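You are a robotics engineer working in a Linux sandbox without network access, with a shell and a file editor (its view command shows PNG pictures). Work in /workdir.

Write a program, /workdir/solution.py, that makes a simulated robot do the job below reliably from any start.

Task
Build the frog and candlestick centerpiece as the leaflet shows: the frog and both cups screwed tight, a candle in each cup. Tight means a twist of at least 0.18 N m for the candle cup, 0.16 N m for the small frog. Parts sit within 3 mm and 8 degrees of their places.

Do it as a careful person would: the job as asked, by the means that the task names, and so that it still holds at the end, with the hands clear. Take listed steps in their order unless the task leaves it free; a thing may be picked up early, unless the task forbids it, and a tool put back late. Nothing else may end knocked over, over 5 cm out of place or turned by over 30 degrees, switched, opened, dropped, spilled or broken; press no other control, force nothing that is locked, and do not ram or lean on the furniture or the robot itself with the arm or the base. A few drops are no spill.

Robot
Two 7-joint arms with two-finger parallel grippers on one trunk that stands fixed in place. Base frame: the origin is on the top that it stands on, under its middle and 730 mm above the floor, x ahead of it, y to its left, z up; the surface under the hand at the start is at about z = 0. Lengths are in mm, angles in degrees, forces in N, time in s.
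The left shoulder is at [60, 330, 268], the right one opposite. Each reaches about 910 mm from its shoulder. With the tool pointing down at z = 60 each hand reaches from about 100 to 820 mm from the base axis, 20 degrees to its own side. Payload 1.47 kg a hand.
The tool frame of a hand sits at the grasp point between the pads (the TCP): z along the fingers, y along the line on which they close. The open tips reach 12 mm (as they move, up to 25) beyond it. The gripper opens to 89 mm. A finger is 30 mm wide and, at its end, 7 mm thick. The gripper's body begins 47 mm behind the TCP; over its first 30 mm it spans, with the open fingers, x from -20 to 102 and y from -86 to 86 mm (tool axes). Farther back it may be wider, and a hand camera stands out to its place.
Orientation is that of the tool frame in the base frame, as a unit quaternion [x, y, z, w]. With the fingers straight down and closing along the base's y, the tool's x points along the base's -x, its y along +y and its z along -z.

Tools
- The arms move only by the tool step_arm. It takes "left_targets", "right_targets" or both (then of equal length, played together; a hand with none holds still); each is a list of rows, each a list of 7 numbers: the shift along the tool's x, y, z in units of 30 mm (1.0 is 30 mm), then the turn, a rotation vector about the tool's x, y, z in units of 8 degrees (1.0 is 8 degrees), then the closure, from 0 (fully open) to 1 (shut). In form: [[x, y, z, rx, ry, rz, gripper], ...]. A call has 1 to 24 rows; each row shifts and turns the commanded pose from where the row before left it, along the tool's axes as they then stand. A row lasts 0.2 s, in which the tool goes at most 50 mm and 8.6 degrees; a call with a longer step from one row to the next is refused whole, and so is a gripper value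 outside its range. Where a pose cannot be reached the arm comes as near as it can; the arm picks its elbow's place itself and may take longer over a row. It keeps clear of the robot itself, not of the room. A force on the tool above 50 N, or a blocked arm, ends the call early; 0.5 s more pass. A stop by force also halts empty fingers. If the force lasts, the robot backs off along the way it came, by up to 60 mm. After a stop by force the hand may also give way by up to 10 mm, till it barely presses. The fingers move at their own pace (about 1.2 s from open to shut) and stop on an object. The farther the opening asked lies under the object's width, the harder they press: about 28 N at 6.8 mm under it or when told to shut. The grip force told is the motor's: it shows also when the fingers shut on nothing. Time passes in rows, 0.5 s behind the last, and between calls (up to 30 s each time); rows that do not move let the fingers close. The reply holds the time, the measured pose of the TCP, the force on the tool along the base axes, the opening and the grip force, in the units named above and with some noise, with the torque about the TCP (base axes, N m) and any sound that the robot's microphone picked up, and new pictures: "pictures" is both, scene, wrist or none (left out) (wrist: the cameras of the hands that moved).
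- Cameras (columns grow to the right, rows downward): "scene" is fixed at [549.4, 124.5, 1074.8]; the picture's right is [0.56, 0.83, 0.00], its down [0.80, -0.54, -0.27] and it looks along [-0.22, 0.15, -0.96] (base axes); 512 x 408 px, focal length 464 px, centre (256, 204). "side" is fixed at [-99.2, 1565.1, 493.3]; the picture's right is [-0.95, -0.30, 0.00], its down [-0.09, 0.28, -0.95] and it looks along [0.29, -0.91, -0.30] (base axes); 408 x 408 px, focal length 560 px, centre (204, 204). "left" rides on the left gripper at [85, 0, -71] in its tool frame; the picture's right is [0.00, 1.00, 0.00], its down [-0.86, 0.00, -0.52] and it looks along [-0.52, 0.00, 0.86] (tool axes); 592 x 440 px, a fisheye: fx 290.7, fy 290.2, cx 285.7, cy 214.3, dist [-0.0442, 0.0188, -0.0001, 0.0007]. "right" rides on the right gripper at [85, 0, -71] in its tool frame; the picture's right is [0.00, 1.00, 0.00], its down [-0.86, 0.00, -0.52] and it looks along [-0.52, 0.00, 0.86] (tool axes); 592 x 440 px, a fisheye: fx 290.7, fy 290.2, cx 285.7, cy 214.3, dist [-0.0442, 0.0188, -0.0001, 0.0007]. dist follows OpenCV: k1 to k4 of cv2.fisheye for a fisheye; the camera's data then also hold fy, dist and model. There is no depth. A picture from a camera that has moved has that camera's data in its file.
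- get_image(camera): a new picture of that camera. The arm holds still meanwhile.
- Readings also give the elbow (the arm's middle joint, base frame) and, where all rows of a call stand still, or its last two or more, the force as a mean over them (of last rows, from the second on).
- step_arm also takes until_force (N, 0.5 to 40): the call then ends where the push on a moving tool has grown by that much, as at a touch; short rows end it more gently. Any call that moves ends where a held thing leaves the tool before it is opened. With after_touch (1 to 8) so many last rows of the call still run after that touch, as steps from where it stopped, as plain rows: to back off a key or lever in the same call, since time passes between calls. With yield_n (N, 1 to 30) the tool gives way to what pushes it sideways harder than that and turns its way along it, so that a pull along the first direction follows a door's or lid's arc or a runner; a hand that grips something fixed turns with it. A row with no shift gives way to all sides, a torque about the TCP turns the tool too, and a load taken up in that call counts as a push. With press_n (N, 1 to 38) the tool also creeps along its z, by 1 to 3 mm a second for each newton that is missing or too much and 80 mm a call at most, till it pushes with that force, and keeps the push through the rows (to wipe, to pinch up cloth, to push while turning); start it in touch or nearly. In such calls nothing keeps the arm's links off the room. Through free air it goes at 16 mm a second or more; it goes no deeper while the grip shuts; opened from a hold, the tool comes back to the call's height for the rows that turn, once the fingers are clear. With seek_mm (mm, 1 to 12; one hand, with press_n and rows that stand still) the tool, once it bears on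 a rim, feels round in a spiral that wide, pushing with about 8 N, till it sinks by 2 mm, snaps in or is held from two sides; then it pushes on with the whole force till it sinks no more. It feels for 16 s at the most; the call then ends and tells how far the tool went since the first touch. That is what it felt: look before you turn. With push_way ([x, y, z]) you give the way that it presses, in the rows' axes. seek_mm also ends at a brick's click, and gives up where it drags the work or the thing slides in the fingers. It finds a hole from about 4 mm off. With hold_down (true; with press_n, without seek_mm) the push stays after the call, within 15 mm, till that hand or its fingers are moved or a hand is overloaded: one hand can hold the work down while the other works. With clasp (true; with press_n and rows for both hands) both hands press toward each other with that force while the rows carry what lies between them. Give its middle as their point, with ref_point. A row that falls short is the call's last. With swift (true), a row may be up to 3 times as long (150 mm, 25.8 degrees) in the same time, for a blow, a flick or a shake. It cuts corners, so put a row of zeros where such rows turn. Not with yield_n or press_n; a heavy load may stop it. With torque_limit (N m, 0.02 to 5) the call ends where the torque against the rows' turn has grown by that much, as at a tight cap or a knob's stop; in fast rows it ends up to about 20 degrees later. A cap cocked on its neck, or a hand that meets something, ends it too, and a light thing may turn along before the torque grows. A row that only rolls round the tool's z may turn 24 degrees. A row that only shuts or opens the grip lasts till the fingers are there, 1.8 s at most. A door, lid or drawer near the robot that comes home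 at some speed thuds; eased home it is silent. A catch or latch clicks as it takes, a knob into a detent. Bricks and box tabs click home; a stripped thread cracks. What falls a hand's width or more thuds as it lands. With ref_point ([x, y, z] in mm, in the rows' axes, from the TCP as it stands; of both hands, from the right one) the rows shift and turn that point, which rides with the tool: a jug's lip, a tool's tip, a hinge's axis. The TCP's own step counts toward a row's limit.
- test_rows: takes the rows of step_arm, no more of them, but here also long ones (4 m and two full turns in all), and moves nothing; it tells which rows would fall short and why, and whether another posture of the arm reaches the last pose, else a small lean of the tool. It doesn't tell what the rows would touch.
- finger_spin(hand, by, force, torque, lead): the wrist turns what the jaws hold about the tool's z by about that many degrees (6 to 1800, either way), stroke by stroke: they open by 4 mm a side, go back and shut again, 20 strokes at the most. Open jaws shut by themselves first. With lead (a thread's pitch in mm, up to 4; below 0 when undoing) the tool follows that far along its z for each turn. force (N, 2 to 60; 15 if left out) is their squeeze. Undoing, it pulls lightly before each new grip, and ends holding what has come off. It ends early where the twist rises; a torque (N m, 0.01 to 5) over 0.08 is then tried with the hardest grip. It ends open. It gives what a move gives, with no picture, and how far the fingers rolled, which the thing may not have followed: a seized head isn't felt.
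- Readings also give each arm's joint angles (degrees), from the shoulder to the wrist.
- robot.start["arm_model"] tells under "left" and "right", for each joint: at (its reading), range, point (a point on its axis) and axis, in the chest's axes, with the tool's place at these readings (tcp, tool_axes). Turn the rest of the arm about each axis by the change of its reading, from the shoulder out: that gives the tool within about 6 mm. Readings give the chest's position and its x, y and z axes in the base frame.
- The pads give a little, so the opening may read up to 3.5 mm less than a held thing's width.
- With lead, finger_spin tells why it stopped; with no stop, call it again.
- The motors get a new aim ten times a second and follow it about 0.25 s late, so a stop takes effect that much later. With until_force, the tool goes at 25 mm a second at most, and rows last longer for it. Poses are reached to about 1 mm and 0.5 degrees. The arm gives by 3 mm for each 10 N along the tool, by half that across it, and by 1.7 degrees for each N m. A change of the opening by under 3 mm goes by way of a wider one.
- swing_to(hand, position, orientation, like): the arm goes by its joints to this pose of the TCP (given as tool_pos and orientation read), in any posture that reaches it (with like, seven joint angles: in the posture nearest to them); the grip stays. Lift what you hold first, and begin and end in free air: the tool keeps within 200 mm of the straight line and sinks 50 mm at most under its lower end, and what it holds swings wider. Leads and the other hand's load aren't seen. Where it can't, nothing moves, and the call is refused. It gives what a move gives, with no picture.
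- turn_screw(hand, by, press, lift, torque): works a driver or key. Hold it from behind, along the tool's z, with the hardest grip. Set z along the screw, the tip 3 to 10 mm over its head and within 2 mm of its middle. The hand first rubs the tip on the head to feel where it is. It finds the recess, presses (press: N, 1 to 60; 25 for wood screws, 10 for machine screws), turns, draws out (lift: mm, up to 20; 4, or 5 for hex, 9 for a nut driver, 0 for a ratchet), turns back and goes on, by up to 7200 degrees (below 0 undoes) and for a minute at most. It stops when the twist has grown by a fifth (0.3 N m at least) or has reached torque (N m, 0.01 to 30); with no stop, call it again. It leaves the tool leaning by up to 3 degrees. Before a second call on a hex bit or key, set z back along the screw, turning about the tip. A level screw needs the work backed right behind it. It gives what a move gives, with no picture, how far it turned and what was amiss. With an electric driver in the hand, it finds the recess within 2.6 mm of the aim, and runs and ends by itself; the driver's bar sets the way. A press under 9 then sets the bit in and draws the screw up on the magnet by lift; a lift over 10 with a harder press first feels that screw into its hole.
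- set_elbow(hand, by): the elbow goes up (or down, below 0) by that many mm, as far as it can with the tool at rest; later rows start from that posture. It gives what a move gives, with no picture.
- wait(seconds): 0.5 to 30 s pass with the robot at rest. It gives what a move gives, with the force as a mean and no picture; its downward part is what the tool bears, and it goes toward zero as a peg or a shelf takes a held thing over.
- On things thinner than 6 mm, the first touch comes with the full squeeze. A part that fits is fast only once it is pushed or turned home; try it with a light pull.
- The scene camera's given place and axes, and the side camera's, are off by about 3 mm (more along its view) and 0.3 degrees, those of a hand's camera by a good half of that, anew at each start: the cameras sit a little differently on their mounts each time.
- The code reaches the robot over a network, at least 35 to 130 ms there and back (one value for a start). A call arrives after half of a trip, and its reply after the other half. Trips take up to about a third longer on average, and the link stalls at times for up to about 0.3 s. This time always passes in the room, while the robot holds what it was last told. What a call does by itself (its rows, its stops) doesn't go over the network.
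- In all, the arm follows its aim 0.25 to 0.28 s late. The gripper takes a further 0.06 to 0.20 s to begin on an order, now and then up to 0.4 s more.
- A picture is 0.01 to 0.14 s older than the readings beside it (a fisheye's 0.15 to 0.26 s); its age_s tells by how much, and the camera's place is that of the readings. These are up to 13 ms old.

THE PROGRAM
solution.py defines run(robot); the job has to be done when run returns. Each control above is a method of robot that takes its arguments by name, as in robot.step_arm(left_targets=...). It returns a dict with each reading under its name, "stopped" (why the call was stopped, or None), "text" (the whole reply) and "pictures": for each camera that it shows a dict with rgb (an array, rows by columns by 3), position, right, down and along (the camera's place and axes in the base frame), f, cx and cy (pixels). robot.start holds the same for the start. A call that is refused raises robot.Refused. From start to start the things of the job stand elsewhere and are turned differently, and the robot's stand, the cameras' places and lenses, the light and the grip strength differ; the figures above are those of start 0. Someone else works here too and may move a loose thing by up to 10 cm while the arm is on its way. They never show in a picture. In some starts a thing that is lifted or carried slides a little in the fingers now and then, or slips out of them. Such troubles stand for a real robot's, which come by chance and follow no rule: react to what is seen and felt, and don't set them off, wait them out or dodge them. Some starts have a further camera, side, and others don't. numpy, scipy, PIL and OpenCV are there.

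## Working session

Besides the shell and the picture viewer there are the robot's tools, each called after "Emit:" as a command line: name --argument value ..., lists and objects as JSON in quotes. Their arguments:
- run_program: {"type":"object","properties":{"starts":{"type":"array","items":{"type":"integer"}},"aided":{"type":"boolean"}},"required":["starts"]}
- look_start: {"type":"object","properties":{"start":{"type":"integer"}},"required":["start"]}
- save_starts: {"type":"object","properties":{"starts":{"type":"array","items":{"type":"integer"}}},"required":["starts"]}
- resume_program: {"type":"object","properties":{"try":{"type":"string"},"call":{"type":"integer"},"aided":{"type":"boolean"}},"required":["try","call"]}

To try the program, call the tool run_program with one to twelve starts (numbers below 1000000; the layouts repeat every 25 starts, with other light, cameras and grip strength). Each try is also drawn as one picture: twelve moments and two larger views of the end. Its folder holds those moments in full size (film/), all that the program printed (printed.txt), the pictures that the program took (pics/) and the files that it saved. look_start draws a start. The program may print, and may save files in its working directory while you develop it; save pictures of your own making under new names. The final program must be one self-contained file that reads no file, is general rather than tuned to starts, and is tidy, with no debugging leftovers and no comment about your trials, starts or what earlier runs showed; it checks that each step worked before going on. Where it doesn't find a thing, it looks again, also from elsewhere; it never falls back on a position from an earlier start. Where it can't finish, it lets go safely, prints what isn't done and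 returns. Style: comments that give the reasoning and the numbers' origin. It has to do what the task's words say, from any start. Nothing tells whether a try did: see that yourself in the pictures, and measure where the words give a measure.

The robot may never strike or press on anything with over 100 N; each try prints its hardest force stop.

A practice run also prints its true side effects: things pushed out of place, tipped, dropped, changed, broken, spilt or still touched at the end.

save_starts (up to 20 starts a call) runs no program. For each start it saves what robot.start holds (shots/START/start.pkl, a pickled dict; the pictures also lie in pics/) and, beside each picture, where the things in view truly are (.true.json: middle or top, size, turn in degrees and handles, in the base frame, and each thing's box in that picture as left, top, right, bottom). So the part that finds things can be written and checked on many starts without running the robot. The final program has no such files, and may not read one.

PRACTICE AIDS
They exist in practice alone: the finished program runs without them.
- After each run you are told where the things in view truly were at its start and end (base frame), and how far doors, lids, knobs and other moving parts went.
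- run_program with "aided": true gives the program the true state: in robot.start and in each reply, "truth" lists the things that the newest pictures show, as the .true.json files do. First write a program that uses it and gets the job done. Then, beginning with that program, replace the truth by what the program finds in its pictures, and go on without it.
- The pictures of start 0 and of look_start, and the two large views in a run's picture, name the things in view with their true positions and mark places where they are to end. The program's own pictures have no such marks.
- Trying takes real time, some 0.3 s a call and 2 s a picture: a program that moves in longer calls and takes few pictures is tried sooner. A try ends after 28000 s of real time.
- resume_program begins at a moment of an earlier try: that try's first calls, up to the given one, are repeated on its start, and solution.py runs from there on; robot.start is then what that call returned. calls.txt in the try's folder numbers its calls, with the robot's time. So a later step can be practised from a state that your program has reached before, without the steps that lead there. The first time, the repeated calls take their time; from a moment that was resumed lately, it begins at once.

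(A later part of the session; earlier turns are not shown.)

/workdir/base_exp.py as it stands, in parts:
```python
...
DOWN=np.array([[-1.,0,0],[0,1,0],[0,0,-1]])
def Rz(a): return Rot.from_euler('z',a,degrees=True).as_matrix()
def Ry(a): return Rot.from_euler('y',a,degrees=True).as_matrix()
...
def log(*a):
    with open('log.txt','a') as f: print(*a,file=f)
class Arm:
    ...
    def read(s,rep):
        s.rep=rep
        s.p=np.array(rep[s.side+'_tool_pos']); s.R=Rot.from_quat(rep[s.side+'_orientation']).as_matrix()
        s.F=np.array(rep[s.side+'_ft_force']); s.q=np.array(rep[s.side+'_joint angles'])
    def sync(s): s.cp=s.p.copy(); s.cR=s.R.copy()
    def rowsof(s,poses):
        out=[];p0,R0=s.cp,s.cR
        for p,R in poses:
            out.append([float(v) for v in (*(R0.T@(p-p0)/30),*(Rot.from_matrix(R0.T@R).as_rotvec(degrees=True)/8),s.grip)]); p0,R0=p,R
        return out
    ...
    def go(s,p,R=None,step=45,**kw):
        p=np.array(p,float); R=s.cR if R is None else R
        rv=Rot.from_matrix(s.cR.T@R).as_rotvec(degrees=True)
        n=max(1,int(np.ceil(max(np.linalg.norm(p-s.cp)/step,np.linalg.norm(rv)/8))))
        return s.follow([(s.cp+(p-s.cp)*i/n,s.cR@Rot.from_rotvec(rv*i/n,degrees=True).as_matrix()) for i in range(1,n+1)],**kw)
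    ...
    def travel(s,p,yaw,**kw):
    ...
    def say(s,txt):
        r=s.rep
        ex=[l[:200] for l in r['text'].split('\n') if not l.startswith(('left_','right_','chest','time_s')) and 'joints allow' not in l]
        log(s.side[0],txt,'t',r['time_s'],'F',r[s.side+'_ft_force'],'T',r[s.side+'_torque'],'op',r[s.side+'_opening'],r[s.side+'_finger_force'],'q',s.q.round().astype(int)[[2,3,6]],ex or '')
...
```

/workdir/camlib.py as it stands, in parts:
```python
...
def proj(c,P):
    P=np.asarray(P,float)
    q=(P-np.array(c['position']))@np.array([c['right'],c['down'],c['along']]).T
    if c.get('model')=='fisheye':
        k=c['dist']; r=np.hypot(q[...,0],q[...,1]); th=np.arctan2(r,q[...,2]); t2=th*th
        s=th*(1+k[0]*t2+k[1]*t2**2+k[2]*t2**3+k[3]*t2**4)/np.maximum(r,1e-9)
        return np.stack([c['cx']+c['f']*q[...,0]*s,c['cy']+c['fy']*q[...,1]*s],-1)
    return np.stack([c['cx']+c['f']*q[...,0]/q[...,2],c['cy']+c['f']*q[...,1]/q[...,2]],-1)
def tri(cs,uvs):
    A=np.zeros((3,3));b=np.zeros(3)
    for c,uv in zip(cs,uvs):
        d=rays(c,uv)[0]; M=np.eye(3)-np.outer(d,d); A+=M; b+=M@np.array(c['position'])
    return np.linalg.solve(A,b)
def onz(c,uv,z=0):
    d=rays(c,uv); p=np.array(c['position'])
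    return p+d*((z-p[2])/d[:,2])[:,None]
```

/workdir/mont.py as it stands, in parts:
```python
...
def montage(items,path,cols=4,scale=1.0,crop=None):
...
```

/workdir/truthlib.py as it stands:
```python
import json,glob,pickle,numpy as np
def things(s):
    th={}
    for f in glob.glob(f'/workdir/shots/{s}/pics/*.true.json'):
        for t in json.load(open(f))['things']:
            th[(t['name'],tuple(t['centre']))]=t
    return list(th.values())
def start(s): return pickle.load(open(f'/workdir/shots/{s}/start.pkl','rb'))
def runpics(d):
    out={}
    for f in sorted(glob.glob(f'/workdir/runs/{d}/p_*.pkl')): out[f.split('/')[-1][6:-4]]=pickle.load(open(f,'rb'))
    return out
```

View /workdir/view/a.png

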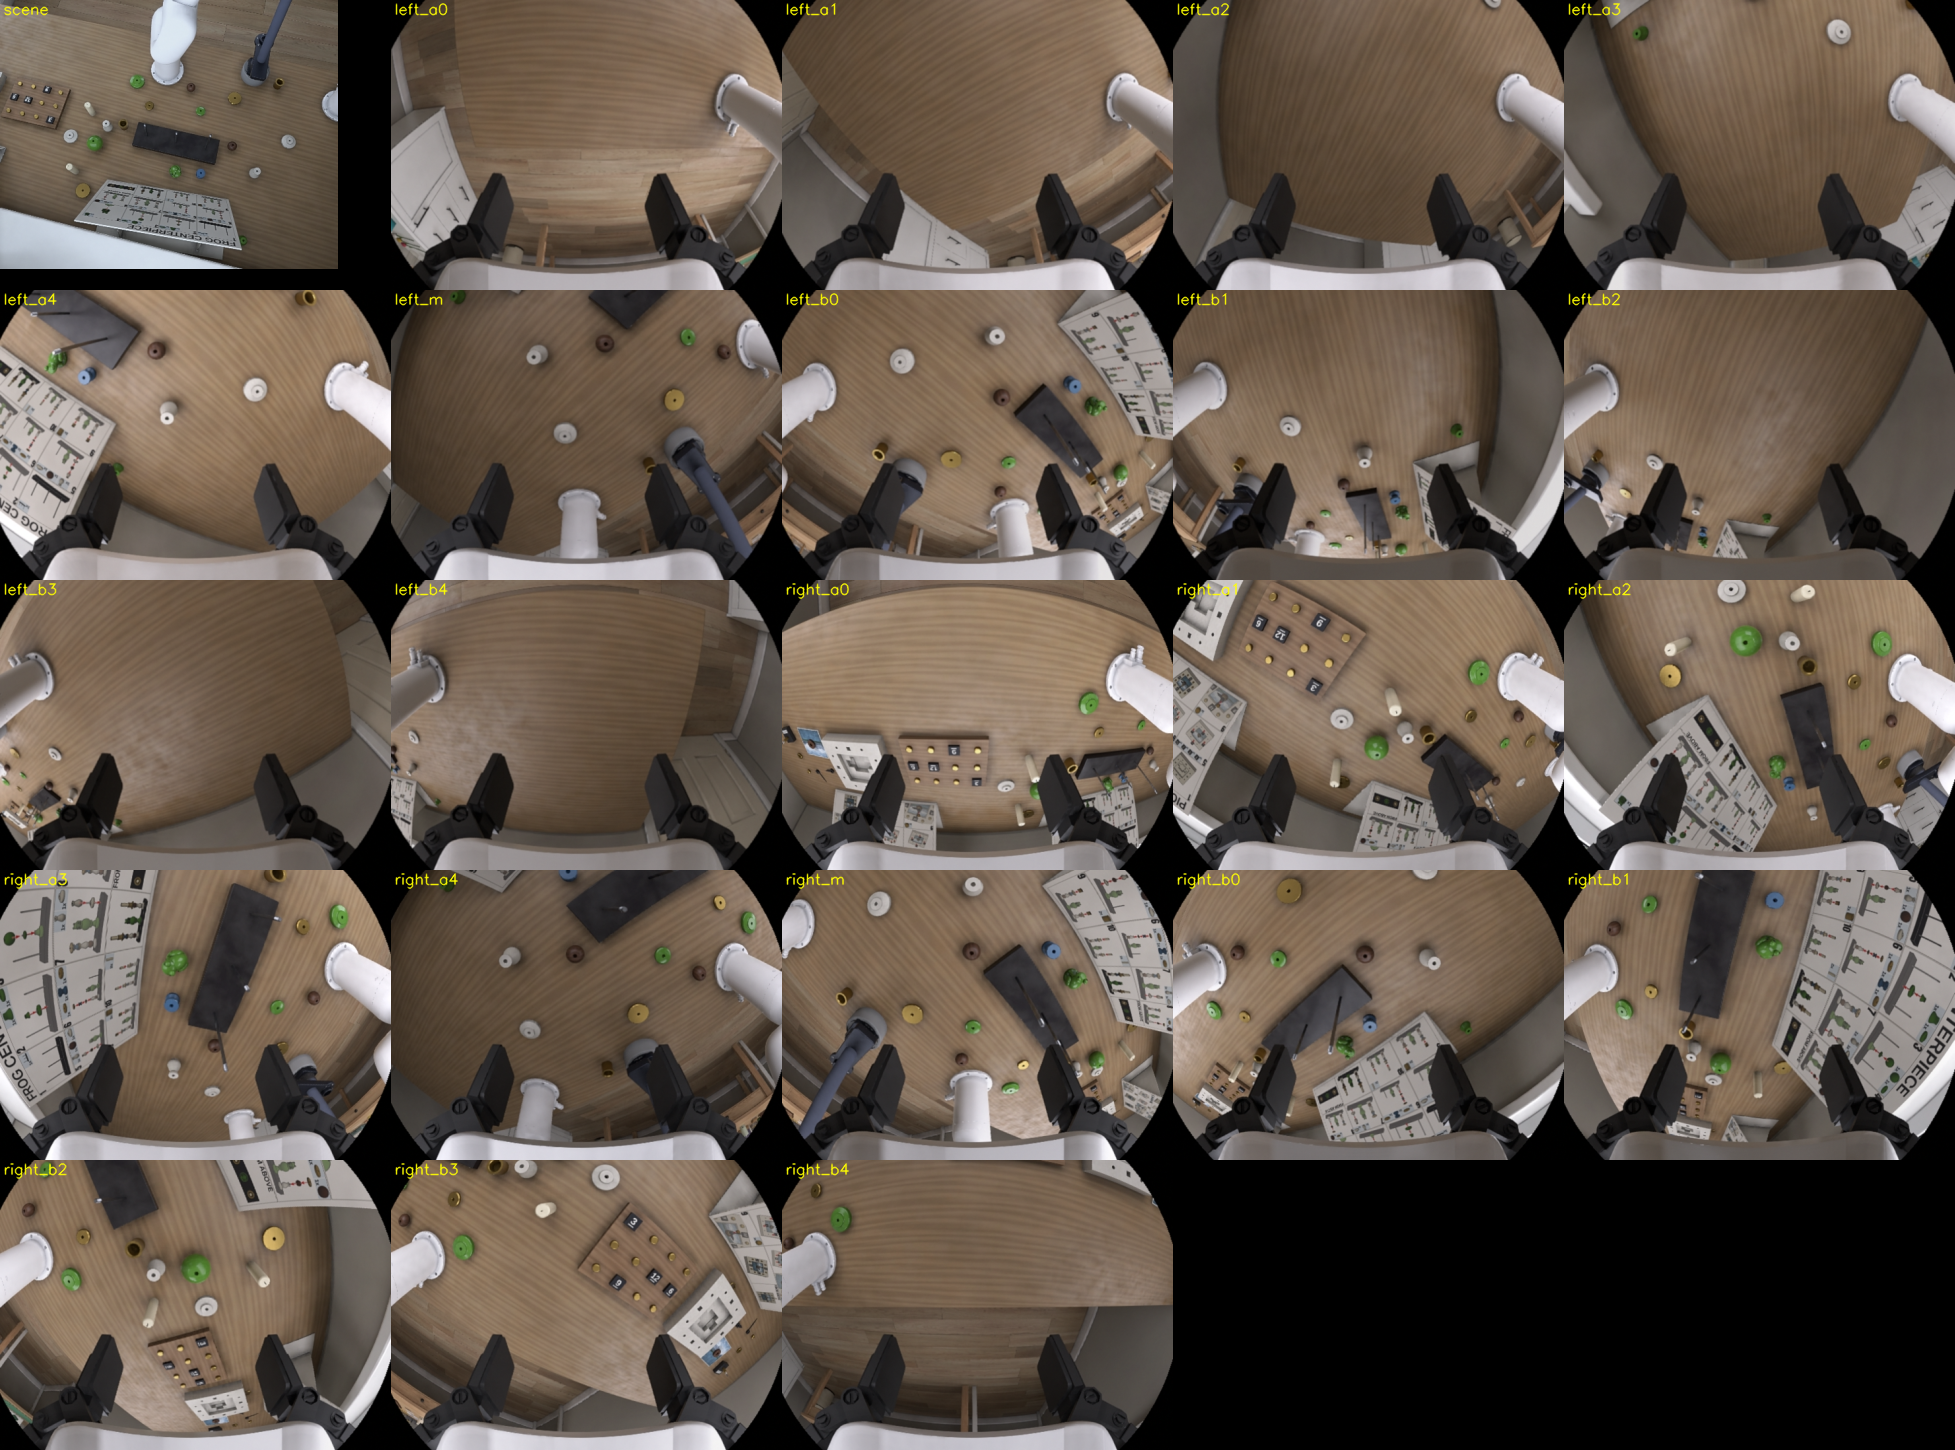

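```bash
cd /workdir; python3 -c "
from truthlib import *
import collections
S={'L':np.array([60,330]),'R':np.array([60,-330])}
rods={'finial':1,'tapered':1,'spacer':0,'spool':0}
for s in range(25):
    th=things(s); b=[t for t in th if 'base' in t['name']][0]
    a=np.radians(b['yaw']); rod=[np.array(b['centre'][:2])+k*105*np.array([np.cos(a),np.sin(a)]) for k in (-1,0,1)]
    out=[]
    for t in th:
        p=np.array(t['centre'][:2]); r={h:np.linalg.norm(p-S[h]) for h in S}
        if min(r.values())<200 and max(r.values())>600 or min(r.values())<125: out.append('%s(%d,%d) L%d R%d'%(t['name'].split()[1],*p,r['L'],r['R']))
    print(s,'rods',{h:[int(np.linalg.norm(q-S[h])) for q in rod] for h in S},'; '.join(out))
"
```

```text
0 rods {'L': [323, 289, 291], 'R': [863, 765, 670]} 
1 rods {'L': [621, 528, 439], 'R': [278, 329, 402]} candle(156,-277) L614 R109
2 rods {'L': [365, 430, 509], 'R': [531, 442, 363]} foot(248,291) L192 R648; ring(213,-279) L627 R161; foot(133,-402) L735 R102; candle(215,-399) L745 R169
3 rods {'L': [536, 628, 723], 'R': [348, 299, 283]} bead(117,-225) L557 R119; ring(222,-361) L709 R164; foot(136,-431) L764 R126
4 rods {'L': [623, 720, 818], 'R': [289, 274, 297]} ring(235,-328) L680 R175; ball(116,-439) L771 R122
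5 rods {'L': [344, 411, 492], 'R': [566, 483, 411]} collar(186,283) L134 R625
6 rods {'L': [705, 802, 901], 'R': [278, 293, 341]} collar(240,-327) L681 R180
7 rods {'L': [289, 300, 343], 'R': [745, 651, 560]} foot(133,493) L178 R826; stem(252,370) L196 R725
8 rods {'L': [460, 546, 639], 'R': [410, 341, 296]} pan(236,-247) L603 R194; foot(199,-349) L693 R140; foot(72,-453) L783 R123
9 rods {'L': [362, 441, 528], 'R': [521, 444, 379]} foot(177,-380) L719 R127; stem(210,378) L157 R723; collar(192,261) L148 R605; ball(45,-433) L763 R104
10 rods {'L': [455, 539, 630], 'R': [414, 342, 290]} pan(228,-417) L765 R189; foot(187,-273) L616 R139; foot(84,-454) L784 R126
11 rods {'L': [611, 706, 804], 'R': [310, 288, 303]} foot(144,-254) L590 R113; bead(172,-431) L769 R150; foot(88,-485) L815 R157
12 rods {'L': [469, 563, 661], 'R': [352, 288, 253]} pan(171,-377) L715 R120
13 rods {'L': [328, 369, 432], 'R': [631, 538, 449]} foot(80,-228) L558 R103; bead(240,372) L184 R724; candle(191,-277) L620 R141
14 rods {'L': [324, 399, 485], 'R': [575, 499, 434]} spindle(222,347) L162 R696; ring(186,275) L137 R617; foot(81,-207) L537 R124; pan(232,-249) L604 R190
15 rods {'L': [274, 282, 325], 'R': [749, 653, 560]} foot(153,447) L149 R782; collar(181,258) L140 R600
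16 rods {'L': [309, 365, 439], 'R': [625, 538, 460]} foot(121,517) L196 R849; spindle(252,348) L192 R704
17 rods {'L': [538, 485, 450], 'R': [346, 439, 536]} bead(181,-306) L647 R123; bead(216,271) L166 R620
18 rods {'L': [675, 780, 885], 'R': [293, 327, 388]} foot(154,-265) L602 R114; foot(98,-434) L764 R110
19 rods {'L': [424, 510, 601], 'R': [427, 352, 296]} foot(175,-370) L709 R121; candle(63,-464) L794 R134
20 rods {'L': [451, 539, 633], 'R': [420, 355, 312]} pan(238,-294) L648 R181; ball(161,-449) L785 R156
21 rods {'L': [331, 392, 470], 'R': [578, 490, 410]} bead(153,-256) L593 R118; collar(163,324) L103 R662
22 rods {'L': [516, 604, 696], 'R': [447, 400, 377]} foot(131,-418) L751 R113; spindle(208,-324) L670 R148
23 rods {'L': [631, 538, 452], 'R': [271, 323, 396]} bead(246,-354) L708 R187; foot(74,-215) L545 R115; foot(149,-472) L806 R167
24 rods {'L': [287, 360, 446], 'R': [558, 470, 390]} collar(134,403) L103 R736; bead(125,257) L97 R590; pan(43,228) L103 R558; candle(147,-250) L586 R118
```

```bash
cd /workdir; cp base_exp.py solution.py; cat >> solution.py <<'E'
def run(robot):
    L=Arm(robot,'left'); Rr=Arm(robot,'right')
    L.go([*L.p[:2],340]); Rr.go([*Rr.p[:2],340])
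    def at(A,az,rho,z): return np.array([*(A.S+rho*np.array([np.cos(np.radians(az)),np.sin(np.radians(az))])),z])
    L.travel(at(L,90,480,340),270)
    Rr.travel(at(Rr,-90,480,340),90)
    def code(t):
        return '.' if 'every row' in t else 'J' if 'at its end' in t else 'B' if "robot's body" in t else 'S' if 'itself' in t else 'O' if 'other arm' in t else (log(t) or '?')
    for A,az,reset in ((Rr,-90,0),(Rr,20,0),(Rr,20,1),(L,45,1)):
        A.travel(at(A,az,350,260),az+180)
        if reset:
            A.read(robot.set_elbow(hand=A.side,by=100)); A.say('elbow %s'%A.q); A.sync()
        log(A.side,az,A.q)
        for beta in (0,35,-35):
            for rho in (100,125,150,175,200):
                row=''
                for al in (0,10,15,20,25,30,35,40):
                    R=Rz(az+180+beta)@Ry(-al)@DOWN
                    r=robot.test_rows(**{A.side+'_targets':A.rowsof([(at(A,az,350,260),R),(at(A,az,rho+60,150),R),(at(A,az,rho,70),R),(at(A,az,rho,22),R)])})
                    row+=code(r['text'])
                log('  beta',beta,'rho',rho,row)
        A.travel(at(A,90*A.sign,480,340),90*A.sign+180)
    log(Rz(180)@Ry(-30)@DOWN)
E
```

```text
(no output)
```

Emit:
run_program --starts '[2]'

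```text
start 2: the program ran to its end; ended at 72 s after 495 calls; force stops 0; side effects: none; picture: runs/007_start2/film.png
truly, at the start (base frame, mm): three-rod base middle [346.0, 8.0, 90.0], turned -94.0 degrees; round foot middle [248.0, 291.0, 9.0], turned 36.0 degrees; ball bead middle [480.0, -278.0, 15.0], turned 70.0 degrees; vase spindle middle [250.0, 35.0, 26.0], turned -129.0 degrees; spacer ring middle [213.0, -279.0, 5.0], turned 22.0 degrees; spool spindle middle [412.0, 253.0, 15.0], turned -87.0 degrees; drip pan middle [524.0, -345.0, 6.0], turned 92.0 degrees; finial foot middle [133.0, -402.0, 9.0], turned 97.0 degrees; tapered stem middle [171.0, 94.0, 11.0], turned 5.0 degrees; finial collar middle [38.0, 128.0, 5.0], turned -15.0 degrees; finial ball middle [392.0, -231.0, 25.0], turned -154.0 degrees; round foot middle [192.0, -177.0, 9.0], turned -120.0 degrees; vase spindle middle [302.0, -268.0, 26.0], turned -35.0 degrees; ball bead middle [470.0, 239.0, 15.0], turned 142.0 degrees; drip pan middle [103.0, 53.0, 6.0], turned 14.0 degrees; short candle middle [215.0, -399.0, 44.0], turned 61.0 degrees
truly, at the end (base frame, mm): three-rod base middle [346.0, 8.0, 90.0], turned -94.0 degrees; round foot middle [248.0, 291.0, 9.0], turned 36.0 degrees; ball bead middle [480.0, -278.0, 15.0], turned 70.0 degrees; vase spindle middle [250.0, 35.0, 26.0], turned -129.0 degrees; spacer ring middle [213.0, -279.0, 5.0], turned 22.0 degrees; spool spindle middle [412.0, 253.0, 15.0], turned -87.0 degrees; drip pan middle [524.0, -345.0, 6.0], turned 92.0 degrees; finial foot middle [133.0, -402.0, 9.0], turned 97.0 degrees; tapered stem middle [171.0, 94.0, 11.0], turned 5.0 degrees; finial collar middle [38.0, 128.0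, 5.0], turned -15.0 degrees; finial ball middle [392.0, -231.0, 25.0], turned -154.0 degrees; round foot middle [192.0, -177.0, 9.0], turned -120.0 degrees; vase spindle middle [302.0, -268.0, 26.0], turned -35.0 degrees; ball bead middle [470.0, 239.0, 15.0], turned 142.0 degrees; drip pan middle [103.0, 53.0, 6.0], turned 14.0 degrees; short candle middle [215.0, -399.0, 44.0], turned 61.0 degrees
```

```bash
cd /workdir; grep -v "travel\|^. go" runs/007_start2/log.txt | cut -c1-220 | awk '/beta/{a[$2]=a[$2] "  " $4 ":" $5; if($4==200){print "beta",$2,a[$2]; a[$2]=""}; next} {print}' | uniq | head -50
```

```text
right -90 [-81.4 -24.9  -7.2 135.5  -3.4  69.    3.2]
beta 0   100:JJJ.....  125:JJ......  150:J.......  175:B.......  200:........
beta 35   100:JBJBBBBB  125:JJ......  150:J.......  175:B.......  200:........
beta -35   100:JJJBBBBB  125:JJ......  150:J.......  175:B.......  200:........
right 20 [-24.5 -31.8  37.2 134.6  19.4  72.8 -17.9]
beta 0   100:JJB.....  125:JJ......  150:J.......  175:B.......  200:........
beta 35   100:JBBBBBBB  125:JJ......  150:J.......  175:B.......  200:........
beta -35   100:JBBBBBBB  125:JJ......  150:J.......  175:B.......  200:........
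r elbow [ -1.8 -25.9  18.6 135.3   8.6  69.7  -8.2] t 47.2 F [0.0, -0.4, -0.1] T [0.02, -0.01, 0.05] op 88.6 0.1 q [ 19 135  -8] ['right hand out of reach, approached as far as the arm can: row 1']
right 20 [ -1.8 -25.9  18.6 135.3   8.6  69.7  -8.2]
beta 0   100:JJB.....  125:JJ......  150:J.......  175:B.......  200:........
beta 35   100:JBBBBBBB  125:JJ......  150:J.......  175:B.......  200:........
beta -35   100:JBBBBBBB  125:JJ......  150:J.......  175:B.......  200:........
l elbow [-28.1 -25.1 -14.6 135.1  -6.6  69.5   6.1] t 62.8 F [-0.3, 0.2, -0.2] T [-0.02, 0.02, 0.03] op 88.8 0.1 q [-15 135   6] ['left hand out of reach, approached as far as the arm can: row 1']
left 45 [-28.1 -25.1 -14.6 135.1  -6.6  69.5   6.1]
beta 0   100:JJB.....  125:JB......  150:J.......  175:B.......  200:........
beta 35   100:JJJBBBBB  125:JJ......  150:J.......  175:B.......  200:........
beta -35   100:JBBBBBBB  125:JJ......  150:J.......  175:B.......  200:........
[[ 8.66025404e-01 -1.22464680e-16 -5.00000000e-01]
 [-1.06057524e-16 -1.00000000e+00  6.12323400e-17]
 [-5.00000000e-01  0.00000000e+00 -8.66025404e-01]]
```

```bash
cd /workdir; cat >> camlib.py <<'E'
def fixcam(c,mount=(85,0,-71)):
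    """camera place from the tool reading"""
    c=dict(c)
    if c.get('model')=='fisheye' and 'tcp' in c:
        k=np.radians(31.134); dn,al,ri=c['down'],c['along'],c['right']
        R=np.array([-np.sin(k)*al-np.cos(k)*dn,ri,np.cos(k)*al-np.sin(k)*dn]).T
        c['position']=c['tcp']+R@np.array(mount)
    return c
def overlay(c,p,circles,r=45,S=5,name='',zc=None):
    p=np.array(p,float); zc=np.mean([z for _,z in circles]) if zc is None else zc
    u,v=proj(c,p+[0,0,zc]); S=S*145/290*np.linalg.norm(p+[0,0,zc]-c['position'])/145*2; n=int(r*5)
    M=np.array([[-S,0,n+S*u],[0,-S,n+S*v]])
    im=cv2.warpAffine(c['rgb'],M,(2*n,2*n),flags=cv2.INTER_CUBIC)
    a=np.linspace(0,2*np.pi,90)
    for rr,z in circles:
        uv=proj(c,p+np.stack([rr*np.cos(a),rr*np.sin(a),0*a+z],1))@M[:,:2].T+M[:,2]
        for q in uv: cv2.circle(im,(int(round(q[0])),int(round(q[1]))),0,(255,0,255),1)
    return name,im
E
python3 -c "
from truthlib import *; from camlib import *; from mont import *
P=pickle.load(open('runs/004_start0/pics.pkl','rb')); P={k:fixcam(c) for k,c in P.items()}
Q={k:fixcam(c) for k,c in runpics('006_start0').items()}
print(onz(P['collar_a'],(395,175),36),onz(P['spool_a'],(117,220),36),tri([P['collar_a'],P['spool_a']],[(395,175),(117,220)]))
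print(onz(P['frog_a'],(283,198),10), onz(Q['scene'],(371/3,560/3),80))
L=[]
for n in ('collar_a','spool_a','tall1','spool_b'): L.append(overlay(P[n],[305,583,0],[(17,0),(17,36),(12,36)],40,2.5,n))
for n in ('foot_a','collar_a','frog_a','tall1'): L.append(overlay(P[n],[449,509,0],[(22,0),(22,8)],40,2.5,n,25))
for n in ('stem_a','cup_a','mid0','short0'): L.append(overlay(P[n],[225,332,0],[(17,0),(17,36),(12,36)],40,2.5,n))
for n in ('ffoot_a','ffoot_b','bead_a'): L.append(overlay(P[n],[92,38,0],[(11,0),(11,80)],40,1.5,n))
L.append(overlay(Q['left_m'],[92,38,0],[(11,0),(11,80)],40,1.5,n))
montage(L,'view/a.png',4)
"
```

```text
[[329.07618456 596.88423946  36.        ]] [[322.98595177 602.92140091  36.        ]] [330.97326474 603.34118664  26.99561923]
[[456.025705   502.34020746  10.        ]] [[117.06541547  55.79714009  80.        ]]
```

View /workdir/view/a.png

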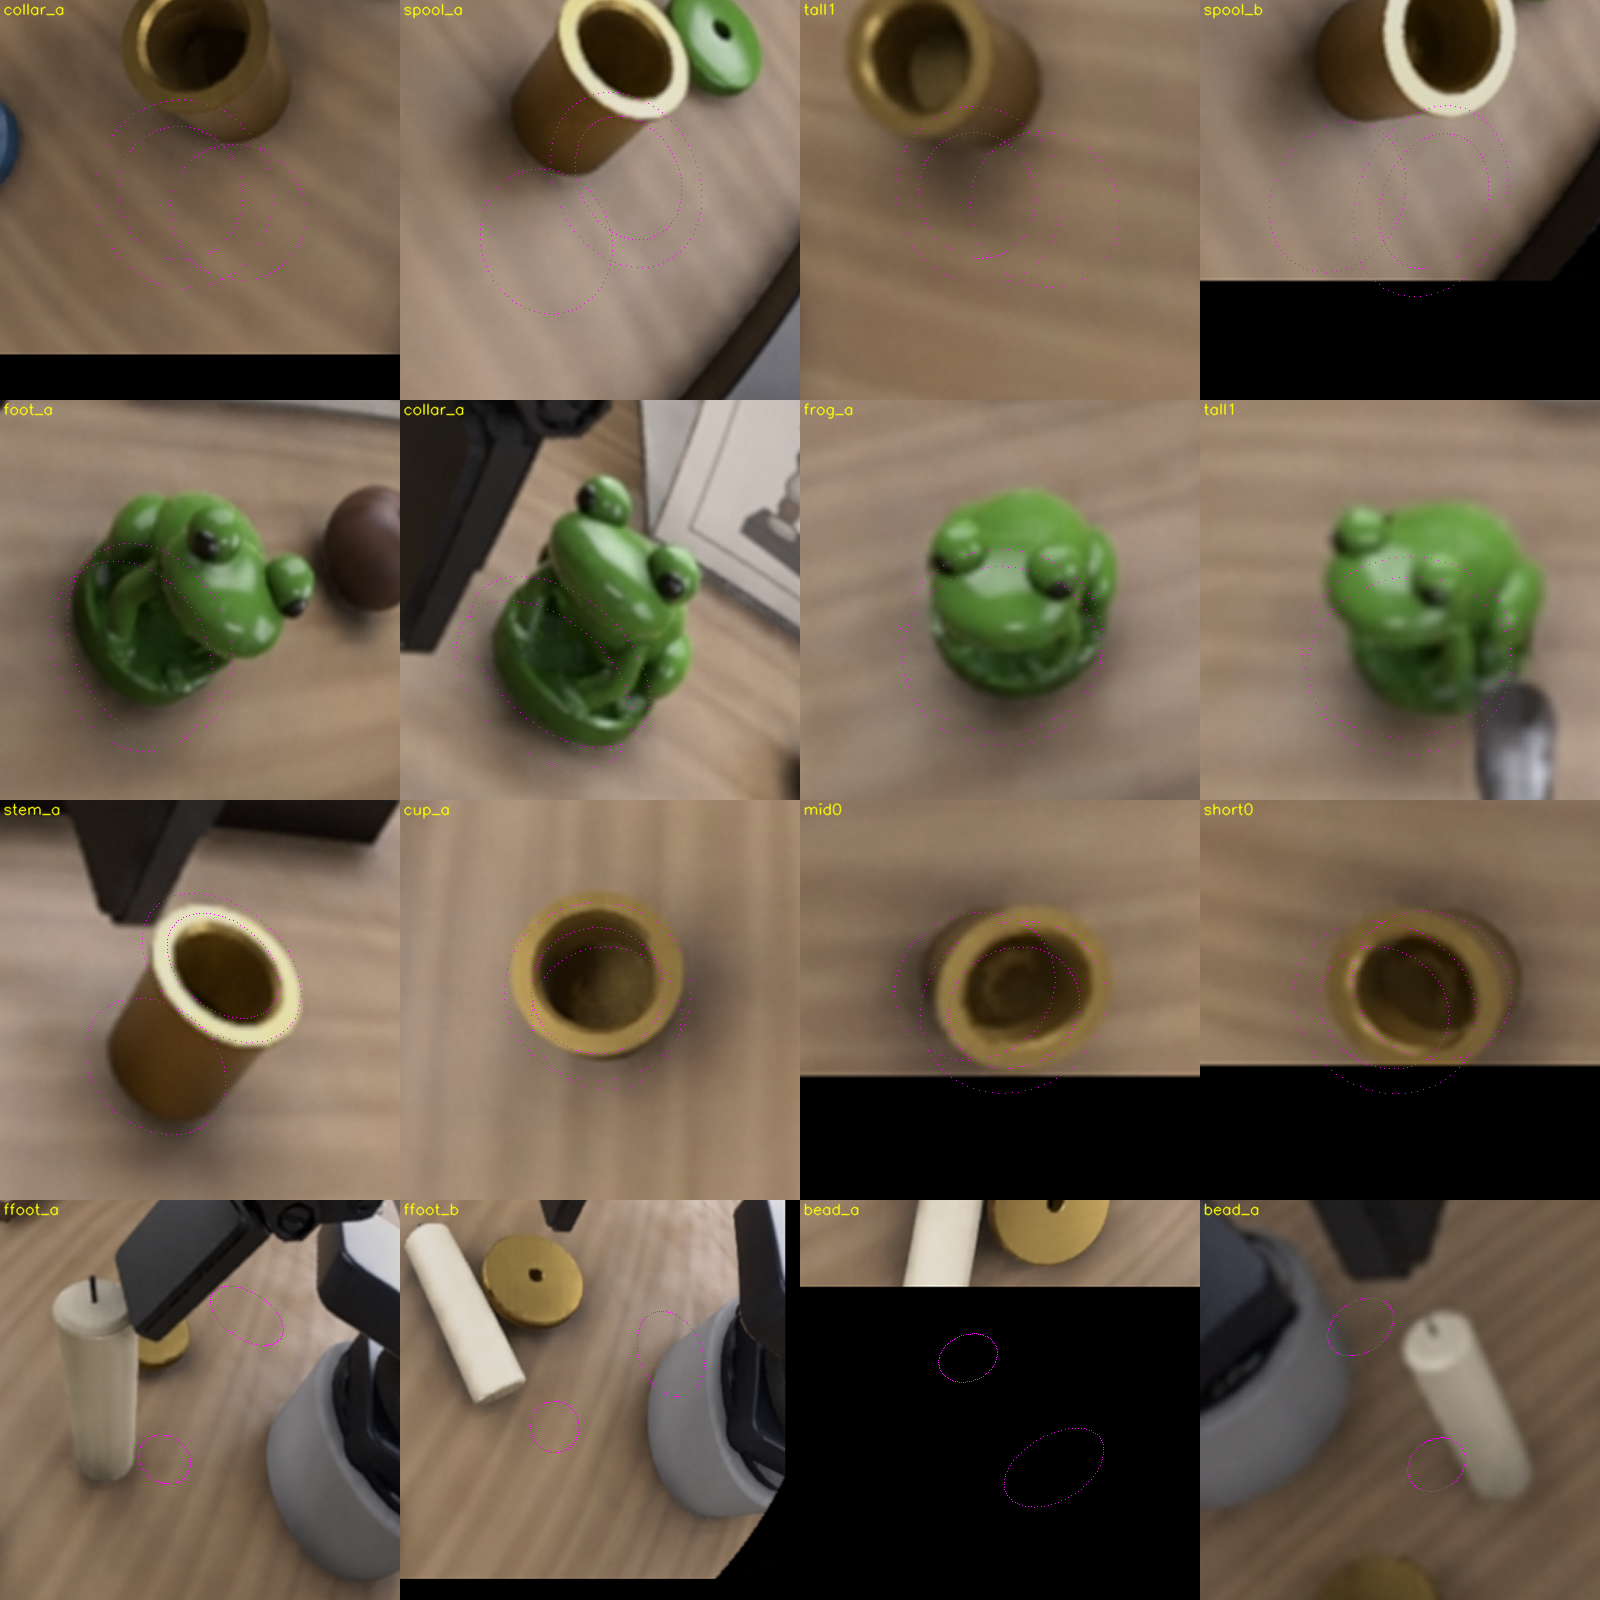

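```bash
cd /workdir; cat > fit1.py <<'E'
from truthlib import *; from camlib import *; from mont import *
from scipy.optimize import minimize
from scipy.ndimage import map_coordinates
P=pickle.load(open('runs/004_start0/pics.pkl','rb')); P={k:fixcam(c) for k,c in P.items()}
a=np.linspace(0,2*np.pi,72,endpoint=False)
def edge(c,p,r,z,front=False,sig=1):
    key='im%s'%sig
    if key not in c: c[key]=cv2.GaussianBlur(np.log(c['rgb'].astype(np.float32)+8),(0,0),sig)
    d=np.stack([np.cos(a),np.sin(a),0*a],1); C=np.array([p[0],p[1],z])
    u0=proj(c,C+d*r); t=np.roll(u0,1,0)-np.roll(u0,-1,0); n=np.stack([t[:,1],-t[:,0]],1); n/=np.linalg.norm(n,axis=1)[:,None]
    f=lambda u:np.stack([map_coordinates(c[key][...,k],[u[:,1],u[:,0]],order=1,mode='nearest') for k in range(3)],1)
    g=np.minimum(np.linalg.norm(f(u0+n)-f(u0-n),axis=1),.6)
    if front: g=g[(d@(c['position']-C))>0]
    return g.mean()
def fit(views,x0,fn):
    x=np.array(x0,float)
    for sig in (3,1.5,.7):
        r=minimize(lambda x:-sum(fn(P[n],x,sig) for n in views),x,method='Nelder-Mead',options=dict(initial_simplex=np.vstack([x,x+np.eye(len(x))*sig*.5]))); x=r.x
    return x.round(2)
cupf=lambda c,x,s:edge(c,x,x[2],x[3],sig=s)+edge(c,x,x[4],0,True,s)
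c1=fit(['stem_a','cup_a','mid0','short0','short1'][:4],[228,331,16,35,15.5],cupf); print(c1)
c2=fit(['collar_a','spool_a','tall1','spool_b','tall0'],[326,600,16,35,15.5],cupf); print(c2)
fr=fit(['foot_a','collar_a','frog_a','tall1','foot_b','collar_b'],[453,504,21],lambda c,x,s:edge(c,x,x[2],0,True,s)); print(fr)
cd=fit(['ffoot_a','bead_a'],[117,56],lambda c,x,s:edge(c,x,11,0,True,s)+edge(c,x,11,80,False,s)); print(cd)
for nm,vs,p,r,z in (('foot',['foot_a','foot_b','collar_a','frog_a'],[486,611],3.5,18),('collar',['collar_a','foot_a','collar_b','spool_a'],[391,592],3.5,10),('spool',['spool_a','spool_b','collar_a'],[265,661],3.5,30)):
    print(nm,fit(vs,[*p,r,z],lambda c,x,s:edge(c,x,x[2],x[3],sig=min(s,1.5))))
L=[]
for n in ('collar_a','spool_a','tall1','spool_b'): L.append(overlay(P[n],[*c2[:2],0],[(c2[4],0),(c2[2],c2[3])],30,2,n))
for n in ('foot_a','collar_a','frog_a','tall1'): L.append(overlay(P[n],[*fr[:2],0],[(fr[2],0),(fr[2],8)],30,2,n,25))
for n in ('ffoot_a','bead_a'): L.append(overlay(P[n],[*cd,0],[(11,0),(11,80)],30,1.5,n))
for n in ('stem_a','cup_a'): L.append(overlay(P[n],[*c1[:2],0],[(c1[4],0),(c1[2],c1[3])],30,2,n))
montage(L,'view/a.png',6)
E
python3 fit1.py
```

```text
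[227.37 327.65  11.    29.15  15.65]
[331.03 602.6   11.16  27.92  15.9 ]
[456.28 503.86  20.02]
[119.52  56.08]
foot [487.69 610.5    3.43  15.22]
collar [392.34 592.21   3.33   7.16]
spool [267.15 661.76   3.51  25.71]
```

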